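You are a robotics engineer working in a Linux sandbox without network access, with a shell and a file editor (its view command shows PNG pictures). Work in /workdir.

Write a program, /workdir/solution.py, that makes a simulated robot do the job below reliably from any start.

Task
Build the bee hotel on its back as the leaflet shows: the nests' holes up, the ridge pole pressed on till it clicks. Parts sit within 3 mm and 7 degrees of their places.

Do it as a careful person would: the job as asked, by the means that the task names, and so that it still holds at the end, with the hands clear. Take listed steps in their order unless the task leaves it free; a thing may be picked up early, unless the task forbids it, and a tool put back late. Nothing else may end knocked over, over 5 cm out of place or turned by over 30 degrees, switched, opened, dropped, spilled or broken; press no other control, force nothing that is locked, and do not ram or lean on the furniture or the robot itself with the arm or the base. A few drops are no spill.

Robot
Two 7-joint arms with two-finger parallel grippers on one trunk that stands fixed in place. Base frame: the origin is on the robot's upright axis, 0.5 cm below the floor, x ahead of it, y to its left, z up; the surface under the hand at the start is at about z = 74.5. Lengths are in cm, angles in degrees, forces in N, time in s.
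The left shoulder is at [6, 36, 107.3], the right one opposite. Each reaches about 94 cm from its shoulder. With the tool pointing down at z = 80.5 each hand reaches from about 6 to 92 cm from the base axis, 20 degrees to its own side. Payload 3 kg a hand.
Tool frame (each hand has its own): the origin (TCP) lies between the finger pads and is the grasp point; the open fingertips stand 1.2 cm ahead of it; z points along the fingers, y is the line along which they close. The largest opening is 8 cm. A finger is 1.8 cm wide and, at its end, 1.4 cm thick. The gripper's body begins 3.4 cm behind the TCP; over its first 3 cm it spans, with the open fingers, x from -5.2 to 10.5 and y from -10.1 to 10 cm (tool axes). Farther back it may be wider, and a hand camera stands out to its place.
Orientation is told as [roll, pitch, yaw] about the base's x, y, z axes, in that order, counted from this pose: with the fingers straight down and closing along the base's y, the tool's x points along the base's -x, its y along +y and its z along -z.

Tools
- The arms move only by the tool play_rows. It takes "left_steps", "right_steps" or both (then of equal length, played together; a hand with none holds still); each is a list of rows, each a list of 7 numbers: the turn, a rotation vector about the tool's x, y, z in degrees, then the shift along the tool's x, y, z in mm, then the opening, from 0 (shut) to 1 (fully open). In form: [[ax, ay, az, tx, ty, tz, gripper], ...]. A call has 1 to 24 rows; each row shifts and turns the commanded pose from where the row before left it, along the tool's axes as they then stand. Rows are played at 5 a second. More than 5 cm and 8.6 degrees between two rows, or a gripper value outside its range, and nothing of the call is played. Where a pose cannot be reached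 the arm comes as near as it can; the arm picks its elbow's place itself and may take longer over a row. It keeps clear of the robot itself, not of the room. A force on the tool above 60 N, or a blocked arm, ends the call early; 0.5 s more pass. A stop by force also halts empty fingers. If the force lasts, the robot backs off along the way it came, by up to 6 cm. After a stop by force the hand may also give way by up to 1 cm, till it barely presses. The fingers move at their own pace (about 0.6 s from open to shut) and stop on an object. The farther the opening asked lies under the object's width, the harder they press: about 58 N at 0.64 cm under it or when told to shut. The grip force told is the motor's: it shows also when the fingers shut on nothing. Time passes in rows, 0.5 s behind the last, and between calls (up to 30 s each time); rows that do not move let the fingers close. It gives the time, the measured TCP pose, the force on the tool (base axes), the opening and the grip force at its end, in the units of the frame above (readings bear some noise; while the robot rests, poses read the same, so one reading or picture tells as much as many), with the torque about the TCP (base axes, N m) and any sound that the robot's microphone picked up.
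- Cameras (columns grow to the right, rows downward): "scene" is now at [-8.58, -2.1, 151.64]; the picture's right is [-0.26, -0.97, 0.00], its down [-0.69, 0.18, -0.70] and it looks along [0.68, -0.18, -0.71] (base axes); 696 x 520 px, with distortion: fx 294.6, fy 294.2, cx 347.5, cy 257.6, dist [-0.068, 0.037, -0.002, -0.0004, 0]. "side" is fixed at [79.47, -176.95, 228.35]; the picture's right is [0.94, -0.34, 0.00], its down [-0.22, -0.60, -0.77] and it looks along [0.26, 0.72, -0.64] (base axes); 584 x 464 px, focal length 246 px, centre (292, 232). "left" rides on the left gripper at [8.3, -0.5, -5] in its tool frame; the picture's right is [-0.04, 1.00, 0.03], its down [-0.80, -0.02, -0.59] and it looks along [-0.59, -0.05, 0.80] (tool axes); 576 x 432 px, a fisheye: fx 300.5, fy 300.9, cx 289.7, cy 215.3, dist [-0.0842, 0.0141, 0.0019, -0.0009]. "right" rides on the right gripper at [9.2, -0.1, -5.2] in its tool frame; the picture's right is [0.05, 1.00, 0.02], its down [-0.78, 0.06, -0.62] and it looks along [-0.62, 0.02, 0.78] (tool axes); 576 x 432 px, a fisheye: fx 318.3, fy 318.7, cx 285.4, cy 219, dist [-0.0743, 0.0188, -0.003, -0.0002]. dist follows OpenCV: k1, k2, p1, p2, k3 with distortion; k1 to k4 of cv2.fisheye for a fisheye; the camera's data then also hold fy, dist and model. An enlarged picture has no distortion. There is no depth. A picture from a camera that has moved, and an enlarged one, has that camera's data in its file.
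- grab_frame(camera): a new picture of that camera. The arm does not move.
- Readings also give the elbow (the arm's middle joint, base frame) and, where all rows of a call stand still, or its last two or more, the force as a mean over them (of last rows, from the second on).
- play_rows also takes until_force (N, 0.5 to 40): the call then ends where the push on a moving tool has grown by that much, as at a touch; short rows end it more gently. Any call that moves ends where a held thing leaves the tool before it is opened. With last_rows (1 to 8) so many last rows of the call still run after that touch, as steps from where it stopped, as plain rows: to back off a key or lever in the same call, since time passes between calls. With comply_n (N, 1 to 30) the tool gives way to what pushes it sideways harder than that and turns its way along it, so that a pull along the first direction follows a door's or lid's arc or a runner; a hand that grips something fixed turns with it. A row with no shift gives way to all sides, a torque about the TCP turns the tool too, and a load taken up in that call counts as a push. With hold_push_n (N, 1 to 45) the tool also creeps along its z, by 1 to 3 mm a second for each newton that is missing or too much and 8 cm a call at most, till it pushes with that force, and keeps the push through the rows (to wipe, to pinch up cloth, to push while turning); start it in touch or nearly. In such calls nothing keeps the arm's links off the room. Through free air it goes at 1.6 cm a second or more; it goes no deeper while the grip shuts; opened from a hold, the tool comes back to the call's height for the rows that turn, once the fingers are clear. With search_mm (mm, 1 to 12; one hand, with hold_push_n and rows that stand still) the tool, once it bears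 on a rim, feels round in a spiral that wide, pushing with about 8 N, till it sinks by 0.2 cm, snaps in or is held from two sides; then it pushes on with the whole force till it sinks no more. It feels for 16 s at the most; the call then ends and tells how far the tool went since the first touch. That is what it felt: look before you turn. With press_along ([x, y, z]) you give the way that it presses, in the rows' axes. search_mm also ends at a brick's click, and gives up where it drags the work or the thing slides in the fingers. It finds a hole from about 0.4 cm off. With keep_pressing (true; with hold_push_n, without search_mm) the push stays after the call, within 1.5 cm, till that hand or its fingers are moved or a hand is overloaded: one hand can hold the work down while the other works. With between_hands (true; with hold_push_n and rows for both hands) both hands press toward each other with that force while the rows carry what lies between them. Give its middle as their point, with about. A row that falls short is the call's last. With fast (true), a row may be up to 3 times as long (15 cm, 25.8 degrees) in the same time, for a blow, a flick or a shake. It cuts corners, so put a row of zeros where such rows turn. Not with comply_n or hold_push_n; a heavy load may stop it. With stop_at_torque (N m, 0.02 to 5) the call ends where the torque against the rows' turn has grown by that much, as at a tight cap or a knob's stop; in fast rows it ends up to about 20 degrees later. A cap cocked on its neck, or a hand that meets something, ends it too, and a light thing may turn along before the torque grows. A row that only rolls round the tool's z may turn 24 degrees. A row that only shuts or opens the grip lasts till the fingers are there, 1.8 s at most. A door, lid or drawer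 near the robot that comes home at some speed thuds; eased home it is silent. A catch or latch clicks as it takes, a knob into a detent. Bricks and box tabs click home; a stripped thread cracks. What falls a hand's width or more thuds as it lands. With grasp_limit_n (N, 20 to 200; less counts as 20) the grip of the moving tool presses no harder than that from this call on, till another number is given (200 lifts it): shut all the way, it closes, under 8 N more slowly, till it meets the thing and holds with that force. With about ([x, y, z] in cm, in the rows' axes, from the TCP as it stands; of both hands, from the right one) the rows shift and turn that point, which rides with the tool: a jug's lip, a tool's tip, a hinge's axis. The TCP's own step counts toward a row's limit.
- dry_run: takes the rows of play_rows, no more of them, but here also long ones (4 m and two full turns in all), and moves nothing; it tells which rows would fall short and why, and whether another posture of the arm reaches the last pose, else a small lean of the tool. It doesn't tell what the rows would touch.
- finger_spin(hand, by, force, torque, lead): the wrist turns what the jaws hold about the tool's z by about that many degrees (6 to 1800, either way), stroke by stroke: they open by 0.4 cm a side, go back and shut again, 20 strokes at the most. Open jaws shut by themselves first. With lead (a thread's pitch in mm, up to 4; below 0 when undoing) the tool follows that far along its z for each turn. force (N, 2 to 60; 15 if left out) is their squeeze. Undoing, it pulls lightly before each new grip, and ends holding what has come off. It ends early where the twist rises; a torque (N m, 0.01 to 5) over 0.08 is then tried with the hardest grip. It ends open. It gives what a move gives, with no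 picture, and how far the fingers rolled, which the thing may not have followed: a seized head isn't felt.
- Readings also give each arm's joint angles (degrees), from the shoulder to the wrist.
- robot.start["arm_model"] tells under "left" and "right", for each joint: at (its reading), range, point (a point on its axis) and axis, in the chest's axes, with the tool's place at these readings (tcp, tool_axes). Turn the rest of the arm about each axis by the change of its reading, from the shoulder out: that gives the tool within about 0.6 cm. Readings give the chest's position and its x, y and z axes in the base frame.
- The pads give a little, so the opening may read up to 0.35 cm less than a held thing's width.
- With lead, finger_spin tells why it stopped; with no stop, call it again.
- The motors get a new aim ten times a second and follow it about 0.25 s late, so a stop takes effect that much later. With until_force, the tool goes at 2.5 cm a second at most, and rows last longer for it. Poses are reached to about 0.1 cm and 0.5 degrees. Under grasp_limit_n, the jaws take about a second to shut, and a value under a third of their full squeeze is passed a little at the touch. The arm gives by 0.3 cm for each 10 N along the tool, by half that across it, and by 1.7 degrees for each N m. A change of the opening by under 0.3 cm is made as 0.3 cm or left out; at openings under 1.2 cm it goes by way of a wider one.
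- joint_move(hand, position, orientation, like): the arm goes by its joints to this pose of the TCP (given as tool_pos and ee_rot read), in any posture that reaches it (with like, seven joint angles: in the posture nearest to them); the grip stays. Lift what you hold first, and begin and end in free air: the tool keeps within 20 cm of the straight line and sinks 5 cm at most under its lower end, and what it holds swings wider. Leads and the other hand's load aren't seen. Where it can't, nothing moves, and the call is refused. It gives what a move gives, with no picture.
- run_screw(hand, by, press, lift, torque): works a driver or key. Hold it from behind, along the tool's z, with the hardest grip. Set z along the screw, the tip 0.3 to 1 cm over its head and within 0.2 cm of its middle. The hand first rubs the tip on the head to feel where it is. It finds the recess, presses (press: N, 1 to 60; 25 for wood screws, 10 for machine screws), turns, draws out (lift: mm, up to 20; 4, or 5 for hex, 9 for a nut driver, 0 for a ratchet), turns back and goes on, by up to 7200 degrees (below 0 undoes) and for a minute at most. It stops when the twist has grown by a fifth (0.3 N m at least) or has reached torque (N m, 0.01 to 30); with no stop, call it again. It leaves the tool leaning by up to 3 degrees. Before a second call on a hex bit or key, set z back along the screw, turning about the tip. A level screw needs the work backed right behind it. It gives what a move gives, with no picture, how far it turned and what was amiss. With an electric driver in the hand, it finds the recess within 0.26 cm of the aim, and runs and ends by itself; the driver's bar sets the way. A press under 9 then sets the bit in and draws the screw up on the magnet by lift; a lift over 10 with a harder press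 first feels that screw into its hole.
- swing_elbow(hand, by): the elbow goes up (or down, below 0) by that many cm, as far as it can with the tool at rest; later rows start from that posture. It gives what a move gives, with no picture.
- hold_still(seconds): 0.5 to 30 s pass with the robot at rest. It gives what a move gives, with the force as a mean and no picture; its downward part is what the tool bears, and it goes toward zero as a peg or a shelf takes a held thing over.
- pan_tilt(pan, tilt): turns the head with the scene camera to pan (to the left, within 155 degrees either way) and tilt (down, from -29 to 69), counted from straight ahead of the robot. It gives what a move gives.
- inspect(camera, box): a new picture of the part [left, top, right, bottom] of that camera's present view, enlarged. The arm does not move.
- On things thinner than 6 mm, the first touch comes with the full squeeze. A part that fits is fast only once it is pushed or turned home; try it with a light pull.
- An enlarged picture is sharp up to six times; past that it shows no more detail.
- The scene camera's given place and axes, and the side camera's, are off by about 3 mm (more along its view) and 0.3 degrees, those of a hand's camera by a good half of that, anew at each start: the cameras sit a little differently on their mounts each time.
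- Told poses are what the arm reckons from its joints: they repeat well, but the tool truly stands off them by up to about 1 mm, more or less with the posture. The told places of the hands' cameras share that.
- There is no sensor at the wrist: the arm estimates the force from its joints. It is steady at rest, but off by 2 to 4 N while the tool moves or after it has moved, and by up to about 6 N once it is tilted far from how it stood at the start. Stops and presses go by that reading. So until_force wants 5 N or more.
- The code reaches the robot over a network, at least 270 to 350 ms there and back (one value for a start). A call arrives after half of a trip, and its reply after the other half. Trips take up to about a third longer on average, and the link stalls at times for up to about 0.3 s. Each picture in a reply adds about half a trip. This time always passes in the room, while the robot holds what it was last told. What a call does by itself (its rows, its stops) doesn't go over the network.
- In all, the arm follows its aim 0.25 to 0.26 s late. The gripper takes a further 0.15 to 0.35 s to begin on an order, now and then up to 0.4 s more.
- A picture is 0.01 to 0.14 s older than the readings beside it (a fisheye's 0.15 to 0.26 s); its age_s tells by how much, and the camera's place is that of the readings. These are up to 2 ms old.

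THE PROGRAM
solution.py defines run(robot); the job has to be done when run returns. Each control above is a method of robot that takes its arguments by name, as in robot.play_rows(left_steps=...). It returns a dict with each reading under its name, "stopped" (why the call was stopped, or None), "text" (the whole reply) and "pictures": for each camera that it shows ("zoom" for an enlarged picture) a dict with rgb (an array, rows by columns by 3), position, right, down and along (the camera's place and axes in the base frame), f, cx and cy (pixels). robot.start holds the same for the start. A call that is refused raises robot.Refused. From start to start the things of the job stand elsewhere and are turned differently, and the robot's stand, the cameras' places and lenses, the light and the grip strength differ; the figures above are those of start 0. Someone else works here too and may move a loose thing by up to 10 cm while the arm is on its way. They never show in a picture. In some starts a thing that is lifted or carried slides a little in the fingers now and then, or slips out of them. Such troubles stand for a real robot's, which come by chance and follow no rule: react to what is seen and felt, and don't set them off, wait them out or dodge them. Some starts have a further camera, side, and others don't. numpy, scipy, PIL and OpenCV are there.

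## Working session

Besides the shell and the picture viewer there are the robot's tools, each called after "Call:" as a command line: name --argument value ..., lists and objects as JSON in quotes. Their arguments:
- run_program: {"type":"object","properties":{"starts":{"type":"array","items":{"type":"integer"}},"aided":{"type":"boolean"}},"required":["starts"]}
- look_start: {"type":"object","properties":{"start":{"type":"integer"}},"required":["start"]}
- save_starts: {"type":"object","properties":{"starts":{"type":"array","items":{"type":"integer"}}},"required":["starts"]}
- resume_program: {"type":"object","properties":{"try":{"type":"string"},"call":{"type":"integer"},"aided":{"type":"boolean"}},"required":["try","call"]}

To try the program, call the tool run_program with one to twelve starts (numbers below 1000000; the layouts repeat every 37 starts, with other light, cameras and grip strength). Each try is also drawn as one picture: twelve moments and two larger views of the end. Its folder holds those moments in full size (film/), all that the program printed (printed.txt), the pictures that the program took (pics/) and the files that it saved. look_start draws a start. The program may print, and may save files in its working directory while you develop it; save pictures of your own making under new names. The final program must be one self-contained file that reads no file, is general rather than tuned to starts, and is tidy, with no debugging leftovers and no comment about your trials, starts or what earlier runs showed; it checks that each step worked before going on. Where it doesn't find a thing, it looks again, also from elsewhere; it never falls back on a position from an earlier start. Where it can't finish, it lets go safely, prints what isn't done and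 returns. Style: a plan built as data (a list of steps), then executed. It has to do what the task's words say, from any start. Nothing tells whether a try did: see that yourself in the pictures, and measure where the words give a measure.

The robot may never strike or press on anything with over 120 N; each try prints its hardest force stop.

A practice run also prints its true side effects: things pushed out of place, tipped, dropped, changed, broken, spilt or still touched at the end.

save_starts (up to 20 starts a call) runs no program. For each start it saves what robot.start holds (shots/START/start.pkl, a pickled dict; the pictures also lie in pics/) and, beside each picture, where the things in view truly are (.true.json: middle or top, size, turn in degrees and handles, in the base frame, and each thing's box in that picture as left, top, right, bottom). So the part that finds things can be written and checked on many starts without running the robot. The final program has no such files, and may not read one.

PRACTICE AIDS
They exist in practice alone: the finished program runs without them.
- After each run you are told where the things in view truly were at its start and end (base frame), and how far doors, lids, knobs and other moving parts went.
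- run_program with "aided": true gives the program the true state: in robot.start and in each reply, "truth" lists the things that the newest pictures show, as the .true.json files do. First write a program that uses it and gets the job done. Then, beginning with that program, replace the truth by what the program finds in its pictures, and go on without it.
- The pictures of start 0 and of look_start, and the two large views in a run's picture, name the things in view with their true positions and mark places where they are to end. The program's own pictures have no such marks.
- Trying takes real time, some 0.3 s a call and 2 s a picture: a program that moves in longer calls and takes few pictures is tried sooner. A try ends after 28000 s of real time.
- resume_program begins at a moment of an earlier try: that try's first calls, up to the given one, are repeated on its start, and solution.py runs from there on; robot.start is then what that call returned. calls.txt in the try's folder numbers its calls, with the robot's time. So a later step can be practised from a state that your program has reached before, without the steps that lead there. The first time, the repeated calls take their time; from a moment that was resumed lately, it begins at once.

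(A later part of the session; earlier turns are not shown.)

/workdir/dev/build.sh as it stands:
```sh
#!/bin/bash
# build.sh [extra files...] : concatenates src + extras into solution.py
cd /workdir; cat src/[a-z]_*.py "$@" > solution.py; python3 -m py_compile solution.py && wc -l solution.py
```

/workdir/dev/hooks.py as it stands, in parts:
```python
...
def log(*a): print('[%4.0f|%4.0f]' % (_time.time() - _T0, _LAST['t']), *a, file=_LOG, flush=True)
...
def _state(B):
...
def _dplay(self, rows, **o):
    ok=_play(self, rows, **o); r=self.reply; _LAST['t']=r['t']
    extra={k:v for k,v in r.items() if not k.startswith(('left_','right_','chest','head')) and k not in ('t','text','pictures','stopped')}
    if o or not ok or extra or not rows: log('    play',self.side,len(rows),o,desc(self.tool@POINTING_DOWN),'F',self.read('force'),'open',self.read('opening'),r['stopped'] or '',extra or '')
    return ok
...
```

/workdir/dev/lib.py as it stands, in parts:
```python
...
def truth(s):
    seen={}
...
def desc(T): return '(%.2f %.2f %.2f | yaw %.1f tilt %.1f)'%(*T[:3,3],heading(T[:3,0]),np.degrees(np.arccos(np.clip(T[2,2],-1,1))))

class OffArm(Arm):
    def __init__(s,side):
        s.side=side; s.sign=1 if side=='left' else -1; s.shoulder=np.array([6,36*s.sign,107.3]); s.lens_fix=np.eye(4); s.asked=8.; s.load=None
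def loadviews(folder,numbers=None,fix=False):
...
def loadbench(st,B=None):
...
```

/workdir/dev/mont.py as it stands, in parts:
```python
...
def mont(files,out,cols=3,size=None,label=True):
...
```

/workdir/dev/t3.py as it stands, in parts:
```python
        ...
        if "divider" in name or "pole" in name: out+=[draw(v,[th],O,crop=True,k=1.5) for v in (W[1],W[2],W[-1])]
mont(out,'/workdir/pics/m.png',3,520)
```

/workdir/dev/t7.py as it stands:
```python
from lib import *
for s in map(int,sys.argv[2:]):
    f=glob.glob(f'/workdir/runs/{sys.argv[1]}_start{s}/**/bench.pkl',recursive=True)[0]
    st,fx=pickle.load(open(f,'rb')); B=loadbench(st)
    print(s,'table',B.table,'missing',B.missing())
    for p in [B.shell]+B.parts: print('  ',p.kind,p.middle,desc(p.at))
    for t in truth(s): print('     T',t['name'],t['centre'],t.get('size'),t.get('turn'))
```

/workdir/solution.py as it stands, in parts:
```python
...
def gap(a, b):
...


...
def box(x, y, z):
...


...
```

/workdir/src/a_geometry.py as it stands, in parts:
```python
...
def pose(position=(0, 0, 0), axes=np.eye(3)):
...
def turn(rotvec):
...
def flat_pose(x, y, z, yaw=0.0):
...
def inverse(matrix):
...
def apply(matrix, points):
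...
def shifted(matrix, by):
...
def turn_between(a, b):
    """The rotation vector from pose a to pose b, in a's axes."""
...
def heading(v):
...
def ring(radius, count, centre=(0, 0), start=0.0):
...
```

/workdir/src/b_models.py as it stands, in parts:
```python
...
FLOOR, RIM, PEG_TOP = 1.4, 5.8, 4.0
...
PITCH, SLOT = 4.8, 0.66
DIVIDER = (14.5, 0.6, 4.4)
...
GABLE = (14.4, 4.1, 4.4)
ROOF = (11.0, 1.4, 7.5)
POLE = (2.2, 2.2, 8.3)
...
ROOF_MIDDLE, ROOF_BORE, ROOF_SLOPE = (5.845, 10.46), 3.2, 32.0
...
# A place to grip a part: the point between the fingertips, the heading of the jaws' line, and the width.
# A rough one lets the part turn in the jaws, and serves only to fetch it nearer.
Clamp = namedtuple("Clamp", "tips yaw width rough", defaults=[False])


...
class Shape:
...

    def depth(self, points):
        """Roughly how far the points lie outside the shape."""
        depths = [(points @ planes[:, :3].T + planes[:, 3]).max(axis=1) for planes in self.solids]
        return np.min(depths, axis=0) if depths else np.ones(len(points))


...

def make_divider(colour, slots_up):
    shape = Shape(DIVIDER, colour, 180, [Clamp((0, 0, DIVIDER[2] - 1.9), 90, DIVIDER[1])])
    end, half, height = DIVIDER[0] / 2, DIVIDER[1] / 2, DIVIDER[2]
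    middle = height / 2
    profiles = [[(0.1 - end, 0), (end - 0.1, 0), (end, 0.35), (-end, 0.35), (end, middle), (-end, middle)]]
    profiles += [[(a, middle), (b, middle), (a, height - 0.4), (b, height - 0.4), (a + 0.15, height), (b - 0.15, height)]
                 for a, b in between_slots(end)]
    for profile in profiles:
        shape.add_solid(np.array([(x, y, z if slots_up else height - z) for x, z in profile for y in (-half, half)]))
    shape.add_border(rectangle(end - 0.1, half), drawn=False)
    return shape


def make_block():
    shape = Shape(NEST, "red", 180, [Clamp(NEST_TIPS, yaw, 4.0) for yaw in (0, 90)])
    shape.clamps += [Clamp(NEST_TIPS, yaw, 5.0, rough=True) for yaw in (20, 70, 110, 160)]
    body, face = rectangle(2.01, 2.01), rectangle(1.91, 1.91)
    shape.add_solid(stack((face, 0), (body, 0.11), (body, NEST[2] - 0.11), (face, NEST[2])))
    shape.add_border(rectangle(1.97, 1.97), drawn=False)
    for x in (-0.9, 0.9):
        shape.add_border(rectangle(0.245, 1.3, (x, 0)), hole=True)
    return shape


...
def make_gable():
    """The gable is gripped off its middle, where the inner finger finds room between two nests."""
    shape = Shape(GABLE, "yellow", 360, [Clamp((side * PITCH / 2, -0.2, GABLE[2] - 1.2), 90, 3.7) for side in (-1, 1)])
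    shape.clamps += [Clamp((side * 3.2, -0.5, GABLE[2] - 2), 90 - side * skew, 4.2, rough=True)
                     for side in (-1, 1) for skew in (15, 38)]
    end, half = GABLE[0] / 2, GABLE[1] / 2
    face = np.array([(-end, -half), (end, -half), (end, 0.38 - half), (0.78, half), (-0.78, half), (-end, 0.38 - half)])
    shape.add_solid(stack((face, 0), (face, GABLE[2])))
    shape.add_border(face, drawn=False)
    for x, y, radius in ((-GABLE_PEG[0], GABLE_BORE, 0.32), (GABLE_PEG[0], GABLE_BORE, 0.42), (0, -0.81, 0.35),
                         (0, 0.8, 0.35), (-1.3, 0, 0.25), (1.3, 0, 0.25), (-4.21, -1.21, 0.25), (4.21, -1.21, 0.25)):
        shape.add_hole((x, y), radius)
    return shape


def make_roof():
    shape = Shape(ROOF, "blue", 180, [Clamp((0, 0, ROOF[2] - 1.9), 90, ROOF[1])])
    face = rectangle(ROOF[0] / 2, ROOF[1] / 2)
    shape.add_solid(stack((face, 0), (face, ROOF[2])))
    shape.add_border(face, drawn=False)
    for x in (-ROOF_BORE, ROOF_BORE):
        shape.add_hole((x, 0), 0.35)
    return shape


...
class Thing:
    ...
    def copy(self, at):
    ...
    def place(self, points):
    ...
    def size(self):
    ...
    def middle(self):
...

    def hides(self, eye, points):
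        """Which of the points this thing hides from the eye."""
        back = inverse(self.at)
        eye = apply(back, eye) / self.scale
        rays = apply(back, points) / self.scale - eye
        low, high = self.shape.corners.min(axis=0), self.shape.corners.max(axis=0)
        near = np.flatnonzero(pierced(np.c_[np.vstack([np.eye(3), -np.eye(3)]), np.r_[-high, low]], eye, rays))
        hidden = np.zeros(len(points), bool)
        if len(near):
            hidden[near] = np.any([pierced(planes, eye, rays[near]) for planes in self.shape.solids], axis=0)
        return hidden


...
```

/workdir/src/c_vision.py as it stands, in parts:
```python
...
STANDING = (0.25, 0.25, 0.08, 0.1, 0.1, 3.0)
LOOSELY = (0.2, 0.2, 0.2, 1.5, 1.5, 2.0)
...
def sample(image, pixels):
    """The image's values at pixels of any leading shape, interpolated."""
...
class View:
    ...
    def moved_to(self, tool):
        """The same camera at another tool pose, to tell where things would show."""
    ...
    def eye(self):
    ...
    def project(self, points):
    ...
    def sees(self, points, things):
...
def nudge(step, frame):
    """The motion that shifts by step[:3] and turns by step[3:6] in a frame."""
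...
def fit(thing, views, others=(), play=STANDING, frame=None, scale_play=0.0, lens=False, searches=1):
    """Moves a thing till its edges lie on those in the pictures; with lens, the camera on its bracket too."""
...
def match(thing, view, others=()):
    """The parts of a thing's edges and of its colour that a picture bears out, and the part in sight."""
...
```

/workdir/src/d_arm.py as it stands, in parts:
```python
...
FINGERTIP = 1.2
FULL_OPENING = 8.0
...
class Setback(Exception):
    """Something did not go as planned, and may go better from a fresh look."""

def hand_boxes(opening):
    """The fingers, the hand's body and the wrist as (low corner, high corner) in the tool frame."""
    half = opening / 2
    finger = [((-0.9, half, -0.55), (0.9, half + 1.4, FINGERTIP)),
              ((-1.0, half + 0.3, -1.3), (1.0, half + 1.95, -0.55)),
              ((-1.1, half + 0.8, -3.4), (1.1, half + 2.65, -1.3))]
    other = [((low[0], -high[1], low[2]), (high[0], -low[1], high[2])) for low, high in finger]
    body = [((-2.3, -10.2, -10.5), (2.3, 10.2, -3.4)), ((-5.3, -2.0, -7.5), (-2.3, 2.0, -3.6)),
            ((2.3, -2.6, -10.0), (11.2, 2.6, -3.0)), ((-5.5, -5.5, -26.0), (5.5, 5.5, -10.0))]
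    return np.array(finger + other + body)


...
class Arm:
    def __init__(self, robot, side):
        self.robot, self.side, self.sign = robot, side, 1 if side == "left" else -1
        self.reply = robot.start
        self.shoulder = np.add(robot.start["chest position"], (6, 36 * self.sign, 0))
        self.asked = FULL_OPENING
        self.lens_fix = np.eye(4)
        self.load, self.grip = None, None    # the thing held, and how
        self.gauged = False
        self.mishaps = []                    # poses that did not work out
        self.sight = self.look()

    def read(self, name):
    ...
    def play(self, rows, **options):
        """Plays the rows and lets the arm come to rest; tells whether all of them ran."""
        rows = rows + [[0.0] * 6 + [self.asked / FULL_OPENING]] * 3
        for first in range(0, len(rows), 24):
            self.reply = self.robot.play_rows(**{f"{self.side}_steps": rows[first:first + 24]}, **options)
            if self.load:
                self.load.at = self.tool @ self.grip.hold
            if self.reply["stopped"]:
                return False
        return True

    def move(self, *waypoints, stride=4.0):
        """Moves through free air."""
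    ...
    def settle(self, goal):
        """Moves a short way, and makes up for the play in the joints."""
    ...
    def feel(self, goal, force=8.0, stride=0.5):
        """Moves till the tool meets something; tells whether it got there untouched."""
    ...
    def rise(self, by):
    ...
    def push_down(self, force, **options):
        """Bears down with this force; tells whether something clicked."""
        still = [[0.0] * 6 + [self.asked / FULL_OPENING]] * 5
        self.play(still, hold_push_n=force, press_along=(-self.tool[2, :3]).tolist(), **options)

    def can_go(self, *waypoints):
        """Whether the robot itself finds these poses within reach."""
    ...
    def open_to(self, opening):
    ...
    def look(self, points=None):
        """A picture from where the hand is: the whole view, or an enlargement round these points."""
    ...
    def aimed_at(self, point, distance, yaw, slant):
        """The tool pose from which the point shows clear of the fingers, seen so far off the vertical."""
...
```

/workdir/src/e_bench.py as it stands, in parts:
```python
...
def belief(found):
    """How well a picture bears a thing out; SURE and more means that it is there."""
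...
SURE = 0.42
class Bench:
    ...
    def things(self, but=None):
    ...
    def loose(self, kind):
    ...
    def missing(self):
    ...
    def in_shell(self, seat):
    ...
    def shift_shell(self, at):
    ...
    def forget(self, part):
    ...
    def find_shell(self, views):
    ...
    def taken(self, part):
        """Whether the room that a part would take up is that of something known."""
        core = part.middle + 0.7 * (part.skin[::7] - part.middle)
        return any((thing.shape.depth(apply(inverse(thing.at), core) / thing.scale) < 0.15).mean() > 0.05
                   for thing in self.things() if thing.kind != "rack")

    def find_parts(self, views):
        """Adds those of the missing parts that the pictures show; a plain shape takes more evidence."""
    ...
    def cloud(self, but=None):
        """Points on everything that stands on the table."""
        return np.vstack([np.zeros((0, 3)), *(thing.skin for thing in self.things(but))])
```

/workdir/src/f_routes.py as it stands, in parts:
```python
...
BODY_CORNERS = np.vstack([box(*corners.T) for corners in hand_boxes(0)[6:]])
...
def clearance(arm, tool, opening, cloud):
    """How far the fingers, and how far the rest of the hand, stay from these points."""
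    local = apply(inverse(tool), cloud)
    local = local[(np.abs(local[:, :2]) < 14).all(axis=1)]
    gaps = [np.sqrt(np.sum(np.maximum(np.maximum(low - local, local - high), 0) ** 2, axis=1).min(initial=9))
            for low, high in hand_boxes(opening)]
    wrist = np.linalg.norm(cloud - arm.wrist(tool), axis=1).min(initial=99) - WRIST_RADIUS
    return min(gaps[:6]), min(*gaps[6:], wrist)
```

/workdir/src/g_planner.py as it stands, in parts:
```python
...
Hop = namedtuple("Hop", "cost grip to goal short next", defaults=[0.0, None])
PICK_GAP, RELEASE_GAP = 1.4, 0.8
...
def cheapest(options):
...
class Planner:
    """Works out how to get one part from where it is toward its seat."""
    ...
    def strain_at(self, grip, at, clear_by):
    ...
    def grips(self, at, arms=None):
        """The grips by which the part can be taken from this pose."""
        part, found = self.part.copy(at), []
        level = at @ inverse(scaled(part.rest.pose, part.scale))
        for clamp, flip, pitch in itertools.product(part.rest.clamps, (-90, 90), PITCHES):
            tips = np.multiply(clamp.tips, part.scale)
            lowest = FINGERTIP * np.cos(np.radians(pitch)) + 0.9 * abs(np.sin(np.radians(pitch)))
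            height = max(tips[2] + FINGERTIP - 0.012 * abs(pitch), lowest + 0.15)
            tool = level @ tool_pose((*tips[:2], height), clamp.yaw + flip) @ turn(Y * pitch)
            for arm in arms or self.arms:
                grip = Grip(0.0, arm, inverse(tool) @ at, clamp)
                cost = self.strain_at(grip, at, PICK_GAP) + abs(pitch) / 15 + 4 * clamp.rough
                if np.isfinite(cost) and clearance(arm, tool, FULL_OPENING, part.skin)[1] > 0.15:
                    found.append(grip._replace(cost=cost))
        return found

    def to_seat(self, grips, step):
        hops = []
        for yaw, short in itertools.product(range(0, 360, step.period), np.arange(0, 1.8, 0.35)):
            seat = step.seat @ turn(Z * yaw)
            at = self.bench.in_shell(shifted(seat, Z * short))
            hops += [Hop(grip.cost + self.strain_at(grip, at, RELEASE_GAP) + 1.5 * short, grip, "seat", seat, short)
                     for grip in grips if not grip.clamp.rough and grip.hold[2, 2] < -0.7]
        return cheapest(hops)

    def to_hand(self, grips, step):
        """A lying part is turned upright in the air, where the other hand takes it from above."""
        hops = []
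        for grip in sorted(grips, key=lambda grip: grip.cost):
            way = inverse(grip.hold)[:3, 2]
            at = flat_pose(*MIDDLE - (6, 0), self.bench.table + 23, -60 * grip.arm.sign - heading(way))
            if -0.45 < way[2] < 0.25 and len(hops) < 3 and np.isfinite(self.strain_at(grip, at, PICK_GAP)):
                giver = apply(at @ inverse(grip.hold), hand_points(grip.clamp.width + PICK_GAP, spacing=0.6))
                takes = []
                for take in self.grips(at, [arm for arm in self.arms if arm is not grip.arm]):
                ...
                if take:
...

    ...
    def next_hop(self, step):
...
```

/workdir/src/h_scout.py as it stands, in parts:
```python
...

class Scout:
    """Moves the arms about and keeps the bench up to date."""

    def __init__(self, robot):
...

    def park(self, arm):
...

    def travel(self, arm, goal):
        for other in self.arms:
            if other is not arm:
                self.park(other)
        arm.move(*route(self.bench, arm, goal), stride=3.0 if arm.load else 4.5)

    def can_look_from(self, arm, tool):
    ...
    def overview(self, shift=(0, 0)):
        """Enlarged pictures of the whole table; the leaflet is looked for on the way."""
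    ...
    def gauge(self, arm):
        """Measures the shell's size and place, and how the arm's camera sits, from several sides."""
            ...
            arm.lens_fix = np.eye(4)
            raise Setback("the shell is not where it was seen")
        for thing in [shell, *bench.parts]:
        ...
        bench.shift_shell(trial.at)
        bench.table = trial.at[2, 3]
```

```bash
cd /workdir && python3 - <<'E'
p='/workdir/src/d_arm.py'; s=open(p).read()
s=s.replace('''        """Bears down with this force; tells whether something clicked."""
''','')
s=s.replace('''            if self.load:
                self.load.at''','''            self.heard_click |= "click" in self.reply["text"]
            if self.load:
                self.load.at''')
s=s.replace("        self.gauged = False\n","        self.gauged, self.heard_click = False, False\n")
s=s.replace('''def hand_boxes(opening):''','''class Lost(Setback):
    """A thing is not where it was last known to be."""


def hand_boxes(opening):''')
open(p,'w').write(s)
p='/workdir/src/h_scout.py'; s=open(p).read()
s=s.replace('''    def travel(self, arm, goal):
        for other in self.arms:
            if other is not arm:
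''','''    def travel(self, arm, goal, meeting=None):
        for other in self.arms:
            if other not in (arm, meeting):
''')
s=s.replace('''            raise Setback("the shell is not where it was seen")''','''            raise Lost("the shell is not where it was seen")''')
s=s.replace('''        bench.table = trial.at[2, 3]

''','''        bench.table, arm.gauged = trial.at[2, 3], True

    def survey(self):
        """Finds the shell and all loose parts afresh, from other places too if one is missing."""
        bench = self.bench
        for part in list(bench.parts):
            if part.seat is None and not self.holder(part):
                bench.forget(part)
        for shift in ((0, 0), (7, -7), (-6, 8)):
            views = self.overview(shift)
            if bench.find_shell(views):
                if not any(arm.gauged for arm in self.arms):
                    self.gauge(min(self.arms, key=lambda arm: np.linalg.norm(arm.shoulder - bench.shell.middle)))
                bench.find_parts(views)
                if not bench.missing():
                    return
        if not bench.shell:
            raise Lost("the shell is nowhere to be seen")

    def holder(self, part):
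        return next((arm for arm in self.arms if arm.load is part), None)

    def refit(self, thing, view, plays, frame=None):
        """Corrects a thing's pose by a picture, letting it go further only if it has to."""
        others, best = self.bench.things(but=thing), (SURE, None)
        for play in plays:
            trial = thing.copy(thing.at)
            fit(trial, [view], others, play, frame, searches=2)
            best = max(best, (belief(match(trial, view, others)), trial), key=lambda entry: entry[0])
            if best[0] > 0.75:
                break
        if not best[1]:
            raise Lost(f"the {thing.kind} is not where it should be")
        return best[1].at

    def find_bore(self, pole):
        """Looks at the ends of the lying pole, and turns its model round if the bore is at the other one."""
        bench, shades = self.bench, {}
        for end, aside, arm in itertools.product((0, 1), (0, 20, -20, 40, -40, 55, -55), self.arms):
            point = pole.place(Z * POLE[2] * end)
            tool = arm.aimed_at(point, 24, heading(pole.at[:3, 2]) + 180 * end + aside, 46)
            rings = [np.c_[ring(radius, 12), np.full(12, POLE[2] * end)] for radius in (0.12, 0.66)]
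            if end not in shades and self.can_look_from(arm, tool) and arm.sight.moved_to(tool).sees(pole.place(rings[1]), bench.things(but=pole)).all():
                arm.asked = FULL_OPENING
                self.travel(arm, tool)
                view = arm.look(pole.skin)
                pole.at = self.refit(pole, view, [STANDING])
                bore, face = (np.median(sample(view.image, view.project(pole.place(points)))[:, 0]) for points in rings)
                shades[end] = bore / face
                if abs(shades[end] - BORE_SHADE) > 0.1:
                    break
        if shades.get(1, BORE_SHADE) < shades.get(0, BORE_SHADE):
            pole.at = nudge(np.r_[0, 0, 0, 0, 0, 180], pose(pole.middle)) @ pole.at
        return bool(shades)

''')
s=s.replace('''

class Scout:''','''BORE_SHADE = 0.85    # the middle of the pole's end is darker than this where it is bored


class Scout:''')
open(p,'w').write(s)
E
cat > src/i_builder.py <<'E'
# ---------------------------------------------------------------------------- building

IN_FINGERS = ((0.12, 0.04, 0.1, 0.3, 1.0, 0.5), (0.5, 0.08, 0.5, 1.0, 7.0, 1.5))
SHELL_PLAYS = ((0.15, 0.15, 0.1, 0.03, 0.03, 0.6), (0.8, 0.8, 0.1, 0.03, 0.03, 4.0))
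PART_PLAYS = (STANDING, (0.7, 0.7, 0.08, 0.1, 0.1, 12.0))


class Builder(Scout):
    """Carries out the plan."""

    def pick(self, part, grip):
        arm, giver = grip.arm, self.holder(part)
        width = grip.clamp.width * part.scale

        def above(by):
            return shifted(part.at @ inverse(grip.hold), Z * by)

        arm.asked = min(FULL_OPENING, width + PICK_GAP + 2 * grip.clamp.rough)
        self.travel(arm, above(5), meeting=giver)
        part.at = self.refit(part, arm.look(), [LOOSELY] if giver else PART_PLAYS)
        arm.move(above(2.8), stride=1.0)
        if not arm.can_go(above(0)) or not arm.feel(above(0)):
            raise Setback(f"the fingers did not get round the {part.kind}")
        arm.settle(above(0))
        arm.open_to(0)
        if abs(arm.read("opening") + 0.1 - width) > (1.5 if grip.clamp.rough else 0.2 + 0.08 * width):
            arm.open_to(width + PICK_GAP)
            raise Lost(f"the fingers missed the {part.kind}")
        arm.load, arm.grip = part, grip._replace(cost=0.0)
        if giver:
            self.let_go(giver, PICK_GAP)
            giver.move(giver.tool @ pose(-Z * 14), stride=2.0)
        else:
            arm.rise(2.5)

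    def let_go(self, arm, clear_by):
        arm.load = None
        arm.open_to(arm.read("opening") + 0.1 + clear_by)

    def check_load(self, arm, view):
        """Makes sure that the part is still in the fingers, and sees how it sits in them."""
        part = arm.load
        if arm.read("opening") < 0.4 * arm.grip.clamp.width:
            arm.load = None
            raise Lost(f"the {part.kind} slipped out of the fingers")
        part.at = self.refit(part, view, IN_FINGERS, arm.tool)
        arm.grip = arm.grip._replace(hold=inverse(arm.tool) @ part.at)

    def check_shell(self, view):
        bench = self.bench
        bench.shift_shell(flat_pose(*bench.shell.at[:2, 3], bench.table, heading(bench.shell.at[:3, 0])))
        bench.shift_shell(self.refit(bench.shell, view, SHELL_PLAYS))

    def carry(self, arm, goal):
        self.travel(arm, goal @ inverse(arm.grip.hold))
        view = arm.look()
        self.check_load(arm, view)
        return view

    def set_down(self, arm, goal):
        self.carry(arm, shifted(goal, Z * 1.5))
        arm.settle(shifted(goal @ inverse(arm.grip.hold), Z * 0.8))
        arm.feel(shifted(arm.tool, -Z * 1.0), force=6, stride=0.15)
        self.let_go(arm, PICK_GAP)
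        arm.rise(4)

    def insert(self, arm, step, hop):
        """Lines the part up over its seat, feels it in and lets it go."""
        bench, part = self.bench, arm.load

        def over_seat(height, aside=0.0):
            return bench.in_shell(shifted(hop.goal, Z * (height - FLOOR) + aside * step.seat[:3, 1]))

        def tool_at(*place):
            return over_seat(*place) @ inverse(arm.grip.hold)

        def left_to(height):
            return part.at[2, 3] - over_seat(height)[2, 3]

        self.check_shell(self.carry(arm, over_seat(FLOOR + ROOF[2] + 1.0, step.aside)))
        arm.move(tool_at(FLOOR + ROOF[2] + 0.7, step.aside), stride=1.0)
        if not arm.can_go(tool_at(FLOOR + hop.short)) or not arm.feel(tool_at(step.entry + 0.5, step.aside)):
            raise Setback(f"the {part.kind} did not get down to its seat")
        view = arm.look()
        self.check_load(arm, view)
        self.check_shell(view)
        arm.settle(tool_at(step.entry + 0.35))
        if not arm.feel(shifted(arm.tool, -Z * left_to(step.entry - 0.7)), force=6, stride=0.15):
            arm.push_down(9, search_mm=3)
            if left_to(step.entry - 0.5) > 0:
                raise Setback(f"the {part.kind} did not find its way in")
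        end = FLOOR + hop.short
        if left_to(end) > 0.05:
            arm.feel(shifted(arm.tool, -Z * (left_to(end) + 0.15 * (hop.short == 0))), force=12, stride=0.25)
        for force in (15, 30, 45):
            if left_to(end) > 0.2 and not (hop.short and left_to(step.entry - 0.9) < 0):
                arm.push_down(force, search_mm=2)
        if left_to(end) > 0.25 and not hop.short:
            raise Setback(f"the {part.kind} stuck on its way down")
        self.let_go(arm, RELEASE_GAP)
        part.seat = hop.goal

    def press(self, arm, part, step):
        """Presses a part home with the shut fingers."""
        top = self.bench.in_shell(part.seat @ pose((0, -0.6 * (part.kind == "gable block"), part.shape.size[2])))[:3, 3]
        tool = pose(top, arm.tool[:3, :3])
        tips = apply(tool, box((-0.9, 0.9), (0,), (FINGERTIP,)))
        tool = shifted(tool, top - (tips.mean(axis=0) if np.ptp(tips[:, 2]) < 0.1 else tips[tips[:, 2].argmin()]))
        high = part.at[2, 3] - self.bench.in_shell(part.seat)[2, 3] + 0.7
        arm.rise(tool[2, 3] + high - arm.tool[2, 3])
        arm.open_to(0)
        arm.settle(shifted(tool, Z * high))
        arm.feel(shifted(tool, -Z * 0.3), force=8, stride=0.25)
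        for force in (20, 35, 45):
            if arm.tool[2, 3] > tool[2, 3] + 0.1 or step.clicks and not arm.heard_click:
                arm.push_down(force)
        arm.rise(1.0)

    def build(self, step):
        """One step of the plan, from wherever its part is now."""
        bench = self.bench
        for _ in range(5):
            parts = sorted(bench.loose(step.kind), key=lambda part: (not self.holder(part), gap(part.at, bench.shell.at)))
            if not parts:
                raise Lost(f"no {step.kind} is to be seen")
            for part in parts:
                if step.clicks and not part.stands and not self.holder(part):
                    self.find_bore(part)
                hop = Planner(bench, self.arms, part).next_hop(step)
                if hop or self.holder(part):
                    break
            if not hop:
                raise Setback(f"no way was found to bring the {step.kind} to its seat")
            arm = hop.grip.arm
            if not arm.load:
                self.pick(part, hop.grip)
            if hop.to == "table":
                self.set_down(arm, hop.goal)
            elif hop.to == "hand":
                self.carry(arm, hop.goal)
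                self.pick(part, hop.next)
            else:
                arm.heard_click = False
                self.insert(arm, step, hop)
                if step.entry < RIM:
                    self.press(arm, part, step)
                arm.rise(3)
                arm.asked = FULL_OPENING
                arm.rise(3)
                self.check_shell(arm.look())
                return


def run(robot):
    builder = Builder(robot)
    builder.survey()
    for arm in builder.arms:
        if not arm.gauged:
            builder.gauge(arm)
    for step in PLAN:
        builder.build(step)
    for arm in builder.arms:
        builder.park(arm)
E
python3 - <<'E'
p='/workdir/dev/hooks.py'; s=open(p).read()
s=s.replace("not k.startswith(('left_','right_','chest','head'))","not k.startswith(('left_','right_','chest','head')) and 'joints allow' not in k")
s=s.replace("log('    play',self.side,len(rows),o,","log('    play',self.side[0],len(rows),{k:v for k,v in o.items() if k!='press_along'} or '',")
s+='''
if 'Builder' in globals():
    def _wrap(cls,name,before=None,after=None):
        f=getattr(cls,name)
        def g(self,*a,**k):
            if before: before(self,*a,**k)
            try: r=f(self,*a,**k)
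            except Setback as e:
                if not hasattr(e,'told'): e.told=1; log('!!',name,type(e).__name__,e)
                raise
            if after: after(self,r,*a,**k)
            return r
        setattr(cls,name,g)
    def _rel(a,b): return '%s %s'%((inverse(a)@b)[:3,3],turn_between(a,b).round(1))
    def _refit(self,r,thing,view,plays,frame=None):
        m=match(thing.copy(r),view,self.bench.things(but=thing)); f=pose(thing.middle) if frame is None else frame
        log('  refit',thing.kind,'v%d'%view.number,_rel(f,r@inverse(thing.at)@f),np.array(m))
    _wrap(Scout,'refit',after=_refit)
    _wrap(Scout,'gauge',after=lambda s,r,arm: log('gauge',arm.side,desc(s.bench.shell.at),round(s.bench.shell.scale,4),_rel(np.eye(4),arm.lens_fix)))
    def _surveyed(s,r):
        log('survey done; missing',s.bench.missing())
        if not _os.path.exists('bench.pkl'): _pk.dump((_state(s.bench),{a.side:a.lens_fix for a in s.arms}),open('bench.pkl','wb'))
    _wrap(Scout,'survey',after=_surveyed)
    _wrap(Builder,'build',before=lambda s,step: log('STEP',[k for k,p in enumerate(PLAN) if p is step],step.kind))
    _wrap(Planner,'next_hop',after=lambda s,h,step: log('  hop',s.part.middle,h and (h.to,h.grip.arm.side,'cost %.1f short %.2f'%(h.cost,h.short),'pitch %.0f'%np.degrees(np.arcsin(np.clip((s.part.at@inverse(h.grip.hold))[2,0],-1,1))),desc(h.goal))))
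    _wrap(Arm,'settle',after=lambda s,r,goal: log('    settled',_rel(goal,s.tool)))
    _wrap(Builder,'let_go',before=lambda s,arm,c: log('  let go at',desc(inverse(s.bench.shell.at)@arm.load.at),'F',arm.read('force')))
'''
open(p,'w').write(s)
E
cat > dev/t8.py <<'E'
from lib import *
def simulate(B,verbose=True):
    arms=[OffArm('left'),OffArm('right')]; total=0; out=[]
    for step in PLAN:
        for n in range(5):
            t0=time.time(); hop=None
            for part in sorted(B.loose(step.kind),key=lambda p:(not any(a.load is p for a in arms),gap(p.at,B.shell.at))):
                hop=Planner(B,arms,part).next_hop(step)
                if hop: break
            if not hop: out.append(step.kind+':FAIL'); break
            a=hop.grip.arm; tl=part.at@inverse(hop.grip.hold)
            if verbose: print('%-14s'%step.kind,part.middle,hop.to,a.side,'cost %.1f short %.2f pitch %.0f'%(hop.cost,hop.short,np.degrees(np.arcsin(tl[2,0]))),desc(hop.goal),'%.1fs'%(time.time()-t0))
            out.append('%s%s%.0f'%(step.kind[0],a.side[0].upper() if hop.to=='seat' else '>'+hop.to[0],hop.cost))
            a.load=None
            if hop.to=='seat': part.seat=hop.goal; B.shift_shell(B.shell.at); break
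            part.at=hop.goal
            if hop.to=='hand': hop.next.arm.load=part; hop.next.arm.grip=hop.next._replace(cost=0)
    return ' '.join(out)
if __name__=='__main__':
  for f in sys.argv[1:]:
    st,fx=pickle.load(open(f'/workdir/runs/{f}/bench.pkl','rb')); print(f,simulate(loadbench(st),len(sys.argv)==2))
E
sed -i 's/s.asked=8.; s.load=None/s.asked=8.; s.load=None; s.mishaps=[]/' dev/lib.py
dev/build.sh dev/hooks.py; cd dev; python3 t8.py 010_start75;  python3 t8.py 010_start76 010_start77
```

```text
1476 solution.py
white divider  [71.38  9.24 77.23] seat right cost 2.6 short 0.00 pitch 0 (0.00 2.40 1.40 | yaw 180.0 tilt 0.0) 0.2s
nest block     [ 86.05 -50.62  77.42] seat right cost 3.4 short 1.05 pitch 24 (0.00 0.00 1.40 | yaw 180.0 tilt 0.0) 0.4s
cane bundle    [56.09 -3.34 77.41] seat right cost 0.5 short 0.35 pitch 0 (4.80 0.00 1.40 | yaw 45.0 tilt 0.0) 12.3s
cane bundle    [ 66.73 -30.87  77.41] seat right cost 0.0 short 0.00 pitch -0 (0.00 4.80 1.40 | yaw 75.0 tilt 0.0) 4.9s
cane bundle    [ 76.27 -31.83  77.41] seat right cost 0.5 short 0.35 pitch -0 (-4.80 0.00 1.40 | yaw 45.0 tilt 0.0) 8.6s
cane bundle    [ 61.46 -32.43  77.41] seat right cost 0.0 short 0.00 pitch 0 (-0.00 -4.80 1.40 | yaw 165.0 tilt 0.0) 11.9s
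drilled log    [ 57.45 -21.96  77.41] seat right cost 0.5 short 0.35 pitch 0 (-4.80 -4.80 1.40 | yaw 120.0 tilt 0.0) 19.8s
drilled log    [ 82.22 -38.37  77.41] seat right cost 0.5 short 0.35 pitch 0 (4.80 -4.80 1.40 | yaw 60.0 tilt 0.0) 8.9s
drilled log    [ 63.84 -40.11  77.4 ] seat right cost 0.5 short 0.35 pitch 0 (4.80 4.80 1.40 | yaw 150.0 tilt 0.0) 10.0s
drilled log    [ 78.02 -56.51  77.41] seat right cost 0.9 short 0.35 pitch 0 (-4.80 4.80 1.40 | yaw 30.0 tilt 0.0) 10.7s
010_start75 wR3 white divider:FAIL green divider:FAIL green divider:FAIL nR3 cR1 cR0 cR1 cR0 dR1 dR1 dR1 dR1 gable block:FAIL roof board:FAIL roof board:FAIL ridge pole:FAIL
010_start76 wL0 wL0 gL0 gR0 nR1 cR1 cR4 cR2 cane bundle:FAIL dL1 dR1 dR1 dR1 g>t11 gR4 rL0 rL4 ridge pole:FAIL
010_start77 wR0 wR2 gR1 gR4 nR2 cR1 cR2 cR4 cR2 dL6 dR1 dR1 dR3 g>t15 gR4 rL3 roof board:FAIL r>t6 r>h0 rR0
```

```bash
cd /workdir/dev; cat > plot.py <<'E'
from lib import *
COL={'red':(220,40,40),'green':(30,160,60),'blue':(40,80,220),'yellow':(230,200,0),'straw':(190,180,90),'wood':(150,100,50),'white':(130,130,130)}
def plan(B,extra=(),title=''):
    k=4; im=np.full((100*k,160*k,3),255,np.uint8); P=lambda p:(int((75-p[1])*k),int((125-p[0])*k))
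    for s in (1,-1):
        for r in (77,89): cv2.circle(im,P((6,36*s)),r*k,(200,200,255),1)
    for t in B.things():
        for p in t.skin: cv2.circle(im,P(p),0,COL[t.shape.colour] if t.kind!='rack' else (230,210,190),-1)
    for t in B.parts:
        for p in t.skin: cv2.circle(im,P(p),0,COL[t.shape.colour],-1)
    for pts in extra: cv2.polylines(im,[cv2.convexHull(np.array([P(p) for p in pts]))],True,(0,0,0),1)
    cv2.putText(im,title,(5,20),0,.6,(0,0,0),1); return im
if __name__=='__main__':
    mont([plan(loadbench(pickle.load(open(f'/workdir/runs/{f}/bench.pkl','rb'))[0]),title=f) for f in sys.argv[1:]],'/workdir/pics/m.png',2,640)
E
python3 plot.py 010_start75 010_start76 010_start77; python3 t7.py 010 75 | grep -v "log\|cane"
```

```text
75 table 74.23771444151413 missing {}
   shell [71.78 -9.94 77.11] (71.78 -9.94 74.24 | yaw -112.6 tilt 0.1)
   nest block [ 86.05 -50.62  77.42] (86.05 -50.62 74.25 | yaw 128.3 tilt 0.0)
   gable block [77.03 22.15 76.44] (77.03 22.15 74.26 | yaw 178.3 tilt 0.0)
   roof board [82.29 32.07 78.75] (82.29 32.07 75.04 | yaw 100.5 tilt 0.0)
   roof board [77.34 31.2  78.76] (77.34 31.20 75.04 | yaw 100.1 tilt 0.0)
   green divider [75.37  9.11 77.24] (75.37 9.11 75.06 | yaw 89.3 tilt 0.0)
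   green divider [76.16  9.13 77.18] (76.16 9.13 75.00 | yaw 89.1 tilt 0.0)
   white divider [79.34  9.04 77.24] (79.34 9.04 75.06 | yaw 89.7 tilt 0.0)
   white divider [71.38  9.24 77.23] (71.38 9.24 75.05 | yaw 89.2 tilt 0.0)
   ridge pole [86.14  3.96 75.34] (87.29 0.01 75.33 | yaw 115.8 tilt 90.0)
     T bee hotel shell [74.9, -11.2, 77.1] [21.6, 23.0, 5.8] None
     T slotted divider [79.3, 9.2, 77.2] [14.4, 0.6, 4.4] None
     T slotted divider [71.4, 9.3, 77.2] [14.4, 0.6, 4.4] None
     T slotted divider [75.3, 9.3, 77.2] [14.4, 0.6, 4.4] None
     T slotted divider [67.4, 9.3, 77.2] [14.4, 0.6, 4.4] None
     T slotted nest block [86.1, -50.5, 77.4] [4.0, 4.0, 6.4] None
     T gable block [77.1, 22.2, 76.4] [14.3, 4.1, 4.4] None
     T roof board [77.3, 31.3, 78.7] [10.9, 1.4, 7.4] None
```

View /workdir/pics/m.png

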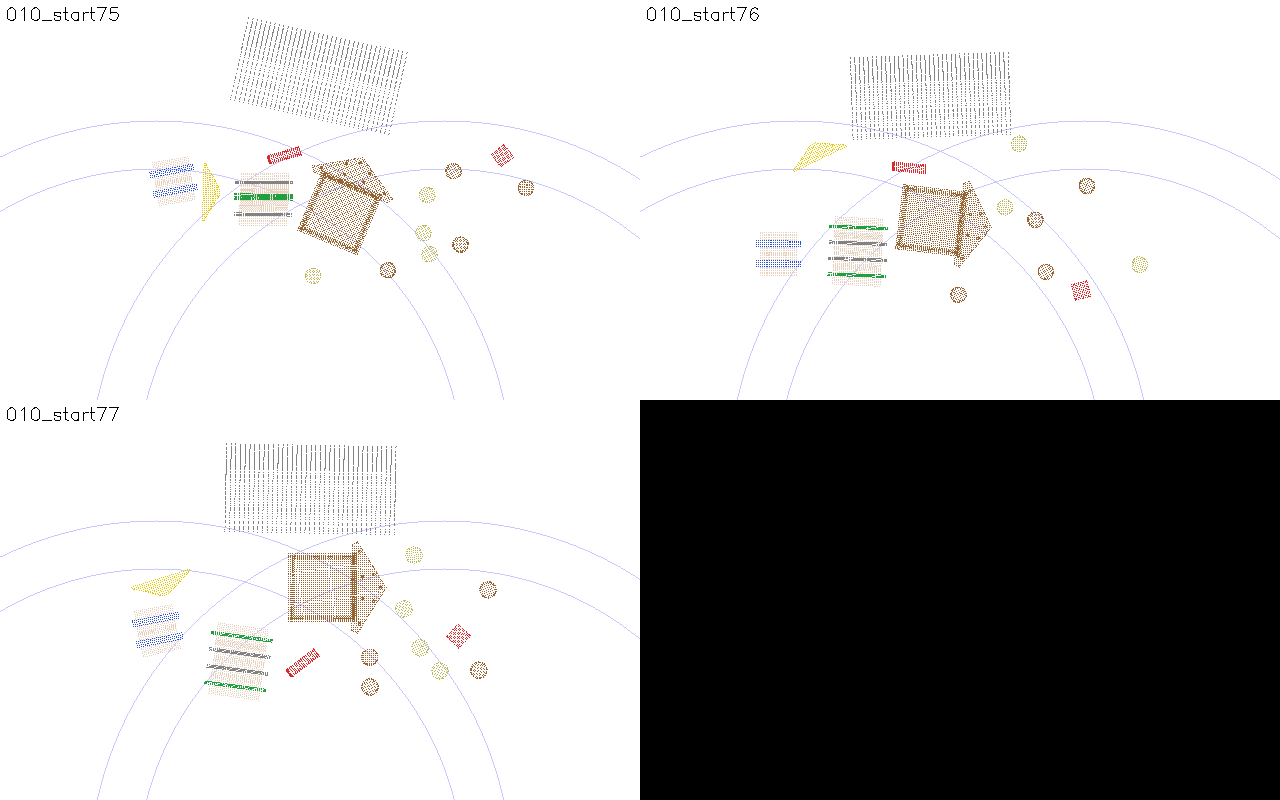

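```bash
cd /workdir && python3 - <<'E'
p='/workdir/src/e_bench.py'; s=open(p).read()
s=s.replace('''        return any((thing.shape.depth(apply(inverse(thing.at), core) / thing.scale) < 0.15).mean() > 0.05
                   for thing in self.things() if thing.kind != "rack")
''','''        return any(np.mean(thing.depth(core) < (-0.1 if thing.kind == "rack" else 0.15)) > 0.05 for thing in self.things())
''')
s=s.replace('''        """Points on everything that stands on the table."""
        return np.vstack([np.zeros((0, 3)), *(thing.skin for thing in self.things(but))])
''','''        """Points on top of everything that stands on the table."""
        points = np.vstack([np.zeros((0, 3)), *(thing.skin for thing in self.things(but))])
        points = points[np.argsort(-points[:, 2])]
        return points[np.unique(np.rint(points[:, :2] / 0.15) @ (1, 1e4), return_index=True)[1]]
''')
open(p,'w').write(s)
p='/workdir/src/b_models.py'; s=open(p).read()
s=s.replace('''    def hides(self, eye, points):
        """Which of the points this''','''    def depth(self, points):
        return self.shape.depth(apply(inverse(self.at), points) / self.scale)

    def hides(self, eye, points):
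        """Which of the points this''')
open(p,'w').write(s)
p='/workdir/src/f_routes.py'; s=open(p).read()
s=s.replace('''    local = apply(inverse(tool), cloud)
    local = local[(np.abs(local[:, :2]) < 14).all(axis=1)]
    gaps = [np.sqrt(np.sum(np.maximum(np.maximum(low - local, local - high), 0) ** 2, axis=1).min(initial=9))
            for low, high in hand_boxes(opening)]
''','''    cloud = cloud[cloud[:, 2] > min(tool[2, 3] - 2, apply(tool, BODY_CORNERS)[:, 2].min() - 1.5)]
    local = apply(inverse(tool), cloud).T
    local = local[:, (np.abs(local[0] - 3) < 11) & (np.abs(local[1]) < 13)]
    low, high = hand_boxes(opening).transpose(1, 0, 2)[..., None]
    gaps = np.sqrt(np.sum(np.maximum(np.maximum(low - local, local - high), 0) ** 2, axis=1).min(axis=1, initial=9))
''')
open(p,'w').write(s)
p='/workdir/src/g_planner.py'; s=open(p).read()
a=s.index("    def to_seat("); b=s.index("    def to_hand(")
s=s[:a]+'''    def to_seat(self, grips, step):
        best = None
        grips = sorted((grip for grip in grips if not grip.clamp.rough and grip.hold[2, 2] < -0.7), key=lambda grip: grip.cost)
        for short, yaw in itertools.product(np.arange(1.75, -0.1, -0.35).round(2), range(0, 360, step.period)):
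            seat = step.seat @ turn(Z * yaw)
            at = self.bench.in_shell(shifted(seat, Z * short))
            for grip in grips:
                if not best or grip.cost + 1.5 * short < best.cost:
                    cost = grip.cost + 1.5 * short + self.strain_at(grip, at, RELEASE_GAP)
                    best = cheapest([best, Hop(cost, grip, "seat", seat, short)])
        return best

'''+s[b:]
open(p,'w').write(s)
E
cd dev; cat > t9.py <<'E'
from lib import *
# re-run find_parts on stored overviews and compare with the truth
for f in sys.argv[1:]:
    s=int(f.split('start')[1]); folder='/workdir/runs/'+f
    st,fx=pickle.load(open(folder+'/bench.pkl','rb')); B=loadbench(st); B.parts=[]; B.racks=[]
    vs,arms=loadviews(folder,numbers=range(2,16)); vs=[v for v in vs if v.picture.get('model')!='fisheye']
    for a in arms: arms[a].lens_fix=fx[a]
    t0=time.time(); B.find_parts(vs)
    print(f,B.missing(),'%.0fs'%(time.time()-t0),'worst',max(min(np.linalg.norm(p.middle[:2]-t['centre'][:2]) for p in B.parts) for t in truth(s) if 'shell' not in t['name']).round(2))
    g=lambda t: t and (t.kind,t.at,t.scale,t.shape.size[0],t.seat,B.racks.index(t.rack) if t.rack in B.racks else None)
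    st.update(parts=[g(t) for t in B.parts],racks=[g(t) for t in B.racks]); pickle.dump((st,fx),open(folder+'/bench.pkl','wb'))
E
python3 t9.py 010_start75 010_start76; time python3 t8.py 010_start75
```

```text
010_start75 {} 29s worst 0.2
010_start76 {} 29s worst 0.2
white divider  [71.38  9.24 77.23] seat right cost 2.6 short -0.00 pitch 0 (0.00 2.40 1.40 | yaw 180.0 tilt 0.0) 0.0s
white divider  [79.34  9.04 77.24] seat left cost 2.3 short -0.00 pitch 0 (0.00 -2.40 1.40 | yaw 180.0 tilt 0.0) 0.0s
green divider  [75.37  9.11 77.24] seat left cost 1.5 short -0.00 pitch 12 (2.40 0.00 1.40 | yaw 90.0 tilt 0.0) 0.0s
green divider  [67.4   9.26 77.21] seat right cost 0.0 short -0.00 pitch -0 (-2.40 0.00 1.40 | yaw -90.0 tilt 0.0) 0.1s
nest block     [ 86.05 -50.62  77.42] seat right cost 3.4 short 1.05 pitch 24 (0.00 0.00 1.40 | yaw 180.0 tilt 0.0) 0.1s
cane bundle    [56.2  -3.29 77.41] seat right cost 0.5 short 0.35 pitch 0 (4.80 0.00 1.40 | yaw 45.0 tilt 0.0) 0.3s
cane bundle    [ 66.76 -30.74  77.4 ] seat right cost 0.5 short 0.35 pitch -0 (0.00 4.80 1.40 | yaw 75.0 tilt 0.0) 0.2s
cane bundle    [ 76.22 -31.85  77.4 ] seat right cost 0.5 short 0.35 pitch -0 (-4.80 0.00 1.40 | yaw 45.0 tilt 0.0) 0.2s
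cane bundle    [ 61.45 -32.44  77.41] seat right cost 0.5 short 0.35 pitch 0 (-0.00 -4.80 1.40 | yaw 0.0 tilt 0.0) 0.1s
drilled log    [ 57.45 -21.96  77.41] seat right cost 0.5 short 0.35 pitch 0 (-4.80 -4.80 1.40 | yaw 120.0 tilt 0.0) 0.4s
drilled log    [ 82.22 -38.37  77.41] seat right cost 0.5 short 0.35 pitch 0 (4.80 -4.80 1.40 | yaw 60.0 tilt 0.0) 0.2s
drilled log    [ 63.84 -40.11  77.4 ] seat right cost 0.5 short 0.35 pitch 0 (4.80 4.80 1.40 | yaw 150.0 tilt 0.0) 0.2s
drilled log    [ 78.02 -56.51  77.41] seat right cost 0.9 short 0.35 pitch 0 (-4.80 4.80 1.40 | yaw 30.0 tilt 0.0) 0.3s
010_start75 wR3 wL2 gL1 gR0 nR3 cR1 cR1 cR1 cR1 dR1 dR1 dR1 dR1 gable block:FAIL roof board:FAIL roof board:FAIL ridge pole:FAIL
real	0m3.272s
user	0m3.300s
sys	0m0.081s
```

```bash
cd /workdir && python3 - <<'E'
p='src/b_models.py'; s=open(p).read()
s=s.replace('''# A rough one lets the part turn in the jaws, and serves only to fetch it nearer.
Clamp = namedtuple("Clamp", "tips yaw width rough", defaults=[False])
''','''# One that costs ROUGH lets the part turn in the jaws, and serves only to fetch it to a better place.
Clamp = namedtuple("Clamp", "tips yaw width cost", defaults=[0.0])
ROUGH = 4.0
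''')
s=s.replace("5.0, rough=True)","5.0, ROUGH)")
s=s.replace('''    shape.clamps += [Clamp((side * 3.2, -0.5, GABLE[2] - 2), 90 - side * skew, 4.2, rough=True)
                     for side in (-1, 1) for skew in (15, 38)]
''','''    shape.clamps += [Clamp((side * x, y, GABLE[2] - 1.8), 90 - side * skew, width, ROUGH) for side in (-1, 1)
                     for x, y, skew, width in ((3.2, -0.5, 15, 3.6), (3.2, -0.5, 38, 4.4), (6, -1.25, 0, 1.6), (5.7, -1.25, 30, 2.1))]
''')
s=s.replace("[Clamp((0, 0, DIVIDER[2] - 1.9), 90, DIVIDER[1])]","board_clamps(DIVIDER, PITCH)")
s=s.replace("[Clamp((0, 0, ROOF[2] - 1.9), 90, ROOF[1])]","board_clamps(ROOF, ROOF_BORE)")
s=s.replace('''def make_divider(''','''def board_clamps(size, aside):
    return [Clamp((x, 0, size[2] - bite), 90, size[1], 2 * bool(x) + 1.9 - bite) for x in (0, -aside, aside) for bite in (1.9, 1.0)]


def make_divider(''')
open(p,'w').write(s)
p='src/g_planner.py'; s=open(p).read()
s=s.replace("+ 4 * clamp.rough","+ clamp.cost").replace("not grip.clamp.rough","grip.clamp.cost < ROUGH").replace("np.arange(1.75, -0.1, -0.35).round(2)","0.35 * np.arange(5, -1, -1)")
open(p,'w').write(s)
p='src/i_builder.py'; s=open(p).read()
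s=s.replace(" + 2 * grip.clamp.rough","").replace("1.5 if grip.clamp.rough","1.5 if grip.clamp.cost == ROUGH")
open(p,'w').write(s)
E
dev/build.sh dev/hooks.py; cd dev; python3 t8.py 010_start75 010_start76 010_start77
```

```text
1489 solution.py
010_start75 wR2 wL2 gL1 gR0 nR3 cR1 cR1 cR1 cR1 dR1 dR1 dR1 dR1 g>t18 gR4 roof board:FAIL roof board:FAIL ridge pole:FAIL
010_start76 wL0 wL0 gL0 gR0 nR1 cR1 cR4 cL1 cR1 dL1 dR1 dR1 dR1 g>t11 gR4 rL0 rL4 ridge pole:FAIL
010_start77 wR0 wR2 gR1 gR4 nR2 cR1 cR2 cR4 cR2 dL6 dR1 dR1 dR3 g>t14 gR4 rL2 roof board:FAIL r>t6 r>h0 rR0
```

Call:
run_program --starts '[76]'

```text
start 76: the program crashed; ended at 575 s after 263 calls; force stops 0; side effects: none; picture: runs/011_start76/film.png
truly, at the start (base frame, cm): bee hotel shell middle [69.4, -1.3, 76.2], turned 173.0 degrees; slotted divider middle [60.2, 20.7, 76.3], turned -92.0 degrees; slotted divider middle [64.1, 20.5, 76.3], turned -92.0 degrees; slotted divider middle [56.2, 20.8, 76.3], turned 88.0 degrees; slotted divider middle [68.1, 20.3, 76.3], turned 88.0 degrees; drilled log middle [78.6, -36.6, 76.5], turned 82.0 degrees; cane bundle middle [89.0, -19.6, 76.5], turned -178.0 degrees; drilled log middle [57.1, -26.4, 76.5], turned -152.0 degrees; cane bundle middle [58.9, -49.9, 76.5], turned 71.0 degrees; slotted nest block middle [52.4, -35.2, 76.5], turned 13.0 degrees; cane bundle middle [73.1, -16.2, 76.5], turned -175.0 degrees; drilled log middle [70.0, -23.8, 76.5], turned 162.0 degrees; cane bundle middle [50.0, -26.0, 76.5], turned 84.0 degrees; drilled log middle [51.3, -4.6, 76.5], turned 22.0 degrees; gable block middle [87.1, 30.8, 75.6], turned -64.0 degrees; roof board middle [59.0, 40.4, 77.9], turned 89.0 degrees
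truly, at the end (base frame, cm): bee hotel shell middle [69.6, -1.2, 76.2], turned 173.0 degrees; slotted divider middle [70.3, 4.6, 76.9], turned -7.0 degrees; slotted divider middle [69.7, -0.1, 76.9], turned -7.0 degrees; slotted divider middle [72.4, 1.9, 76.9], turned 83.0 degrees; slotted divider middle [67.6, 2.5, 76.9], turned 83.0 degrees; drilled log middle [78.6, -36.6, 76.5], turned 82.0 degrees; cane bundle middle [69.3, -2.5, 77.9], turned -126.0 degrees; drilled log middle [57.1, -26.4, 76.5], turned -152.0 degrees; cane bundle middle [58.9, -49.9, 76.5], turned 71.0 degrees; slotted nest block middle [70.1, 2.3, 77.9], turned -8.0 degrees; cane bundle middle [65.2, 2.8, 77.9], turned -7.0 degrees; drilled log middle [70.0, -23.8, 76.5], turned 162.0 degrees; cane bundle middle [50.0, -26.0, 76.5], turned 84.0 degrees; drilled log middle [51.3, -4.6, 76.5], turned 22.0 degrees; gable block middle [87.1, 30.8, 75.6], turned -64.0 degrees; roof board middle [59.0, 40.4, 77.9], turned 89.0 degrees
Traceback (most recent call last):
  File "solution.py", line 1431, in run
    builder.build(step)
    ~~~~~~~~~~~~~^^^^^^
  File "solution.py", line 1469, in g
    try: r=f(self,*a,**k)
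           ~^^^^^^^^^^^^^
  File "solution.py", line 1406, in build
    self.pick(part, hop.grip)
    ~~~~~~~~~^^^^^^^^^^^^^^^^
  File "solution.py", line 1290, in pick
    part.at = self.refit(part, arm.look(), [LOOSELY] if giver else PART_PLAYS)
              ~~~~~~~~~~^^^^^^^^^^^^^^^^^^^^^^^^^^^^^^^^^^^^^^^^^^^^^^^^^^^^^^
  File "solution.py", line 1469, in g
    try: r=f(self,*a,**k)
           ~^^^^^^^^^^^^^
  File "solution.py", line 1247, in refit
    raise Lost(f"the {thing.kind} is not where it should be")
<run_path>.Lost: the cane bundle is not where it should be
```

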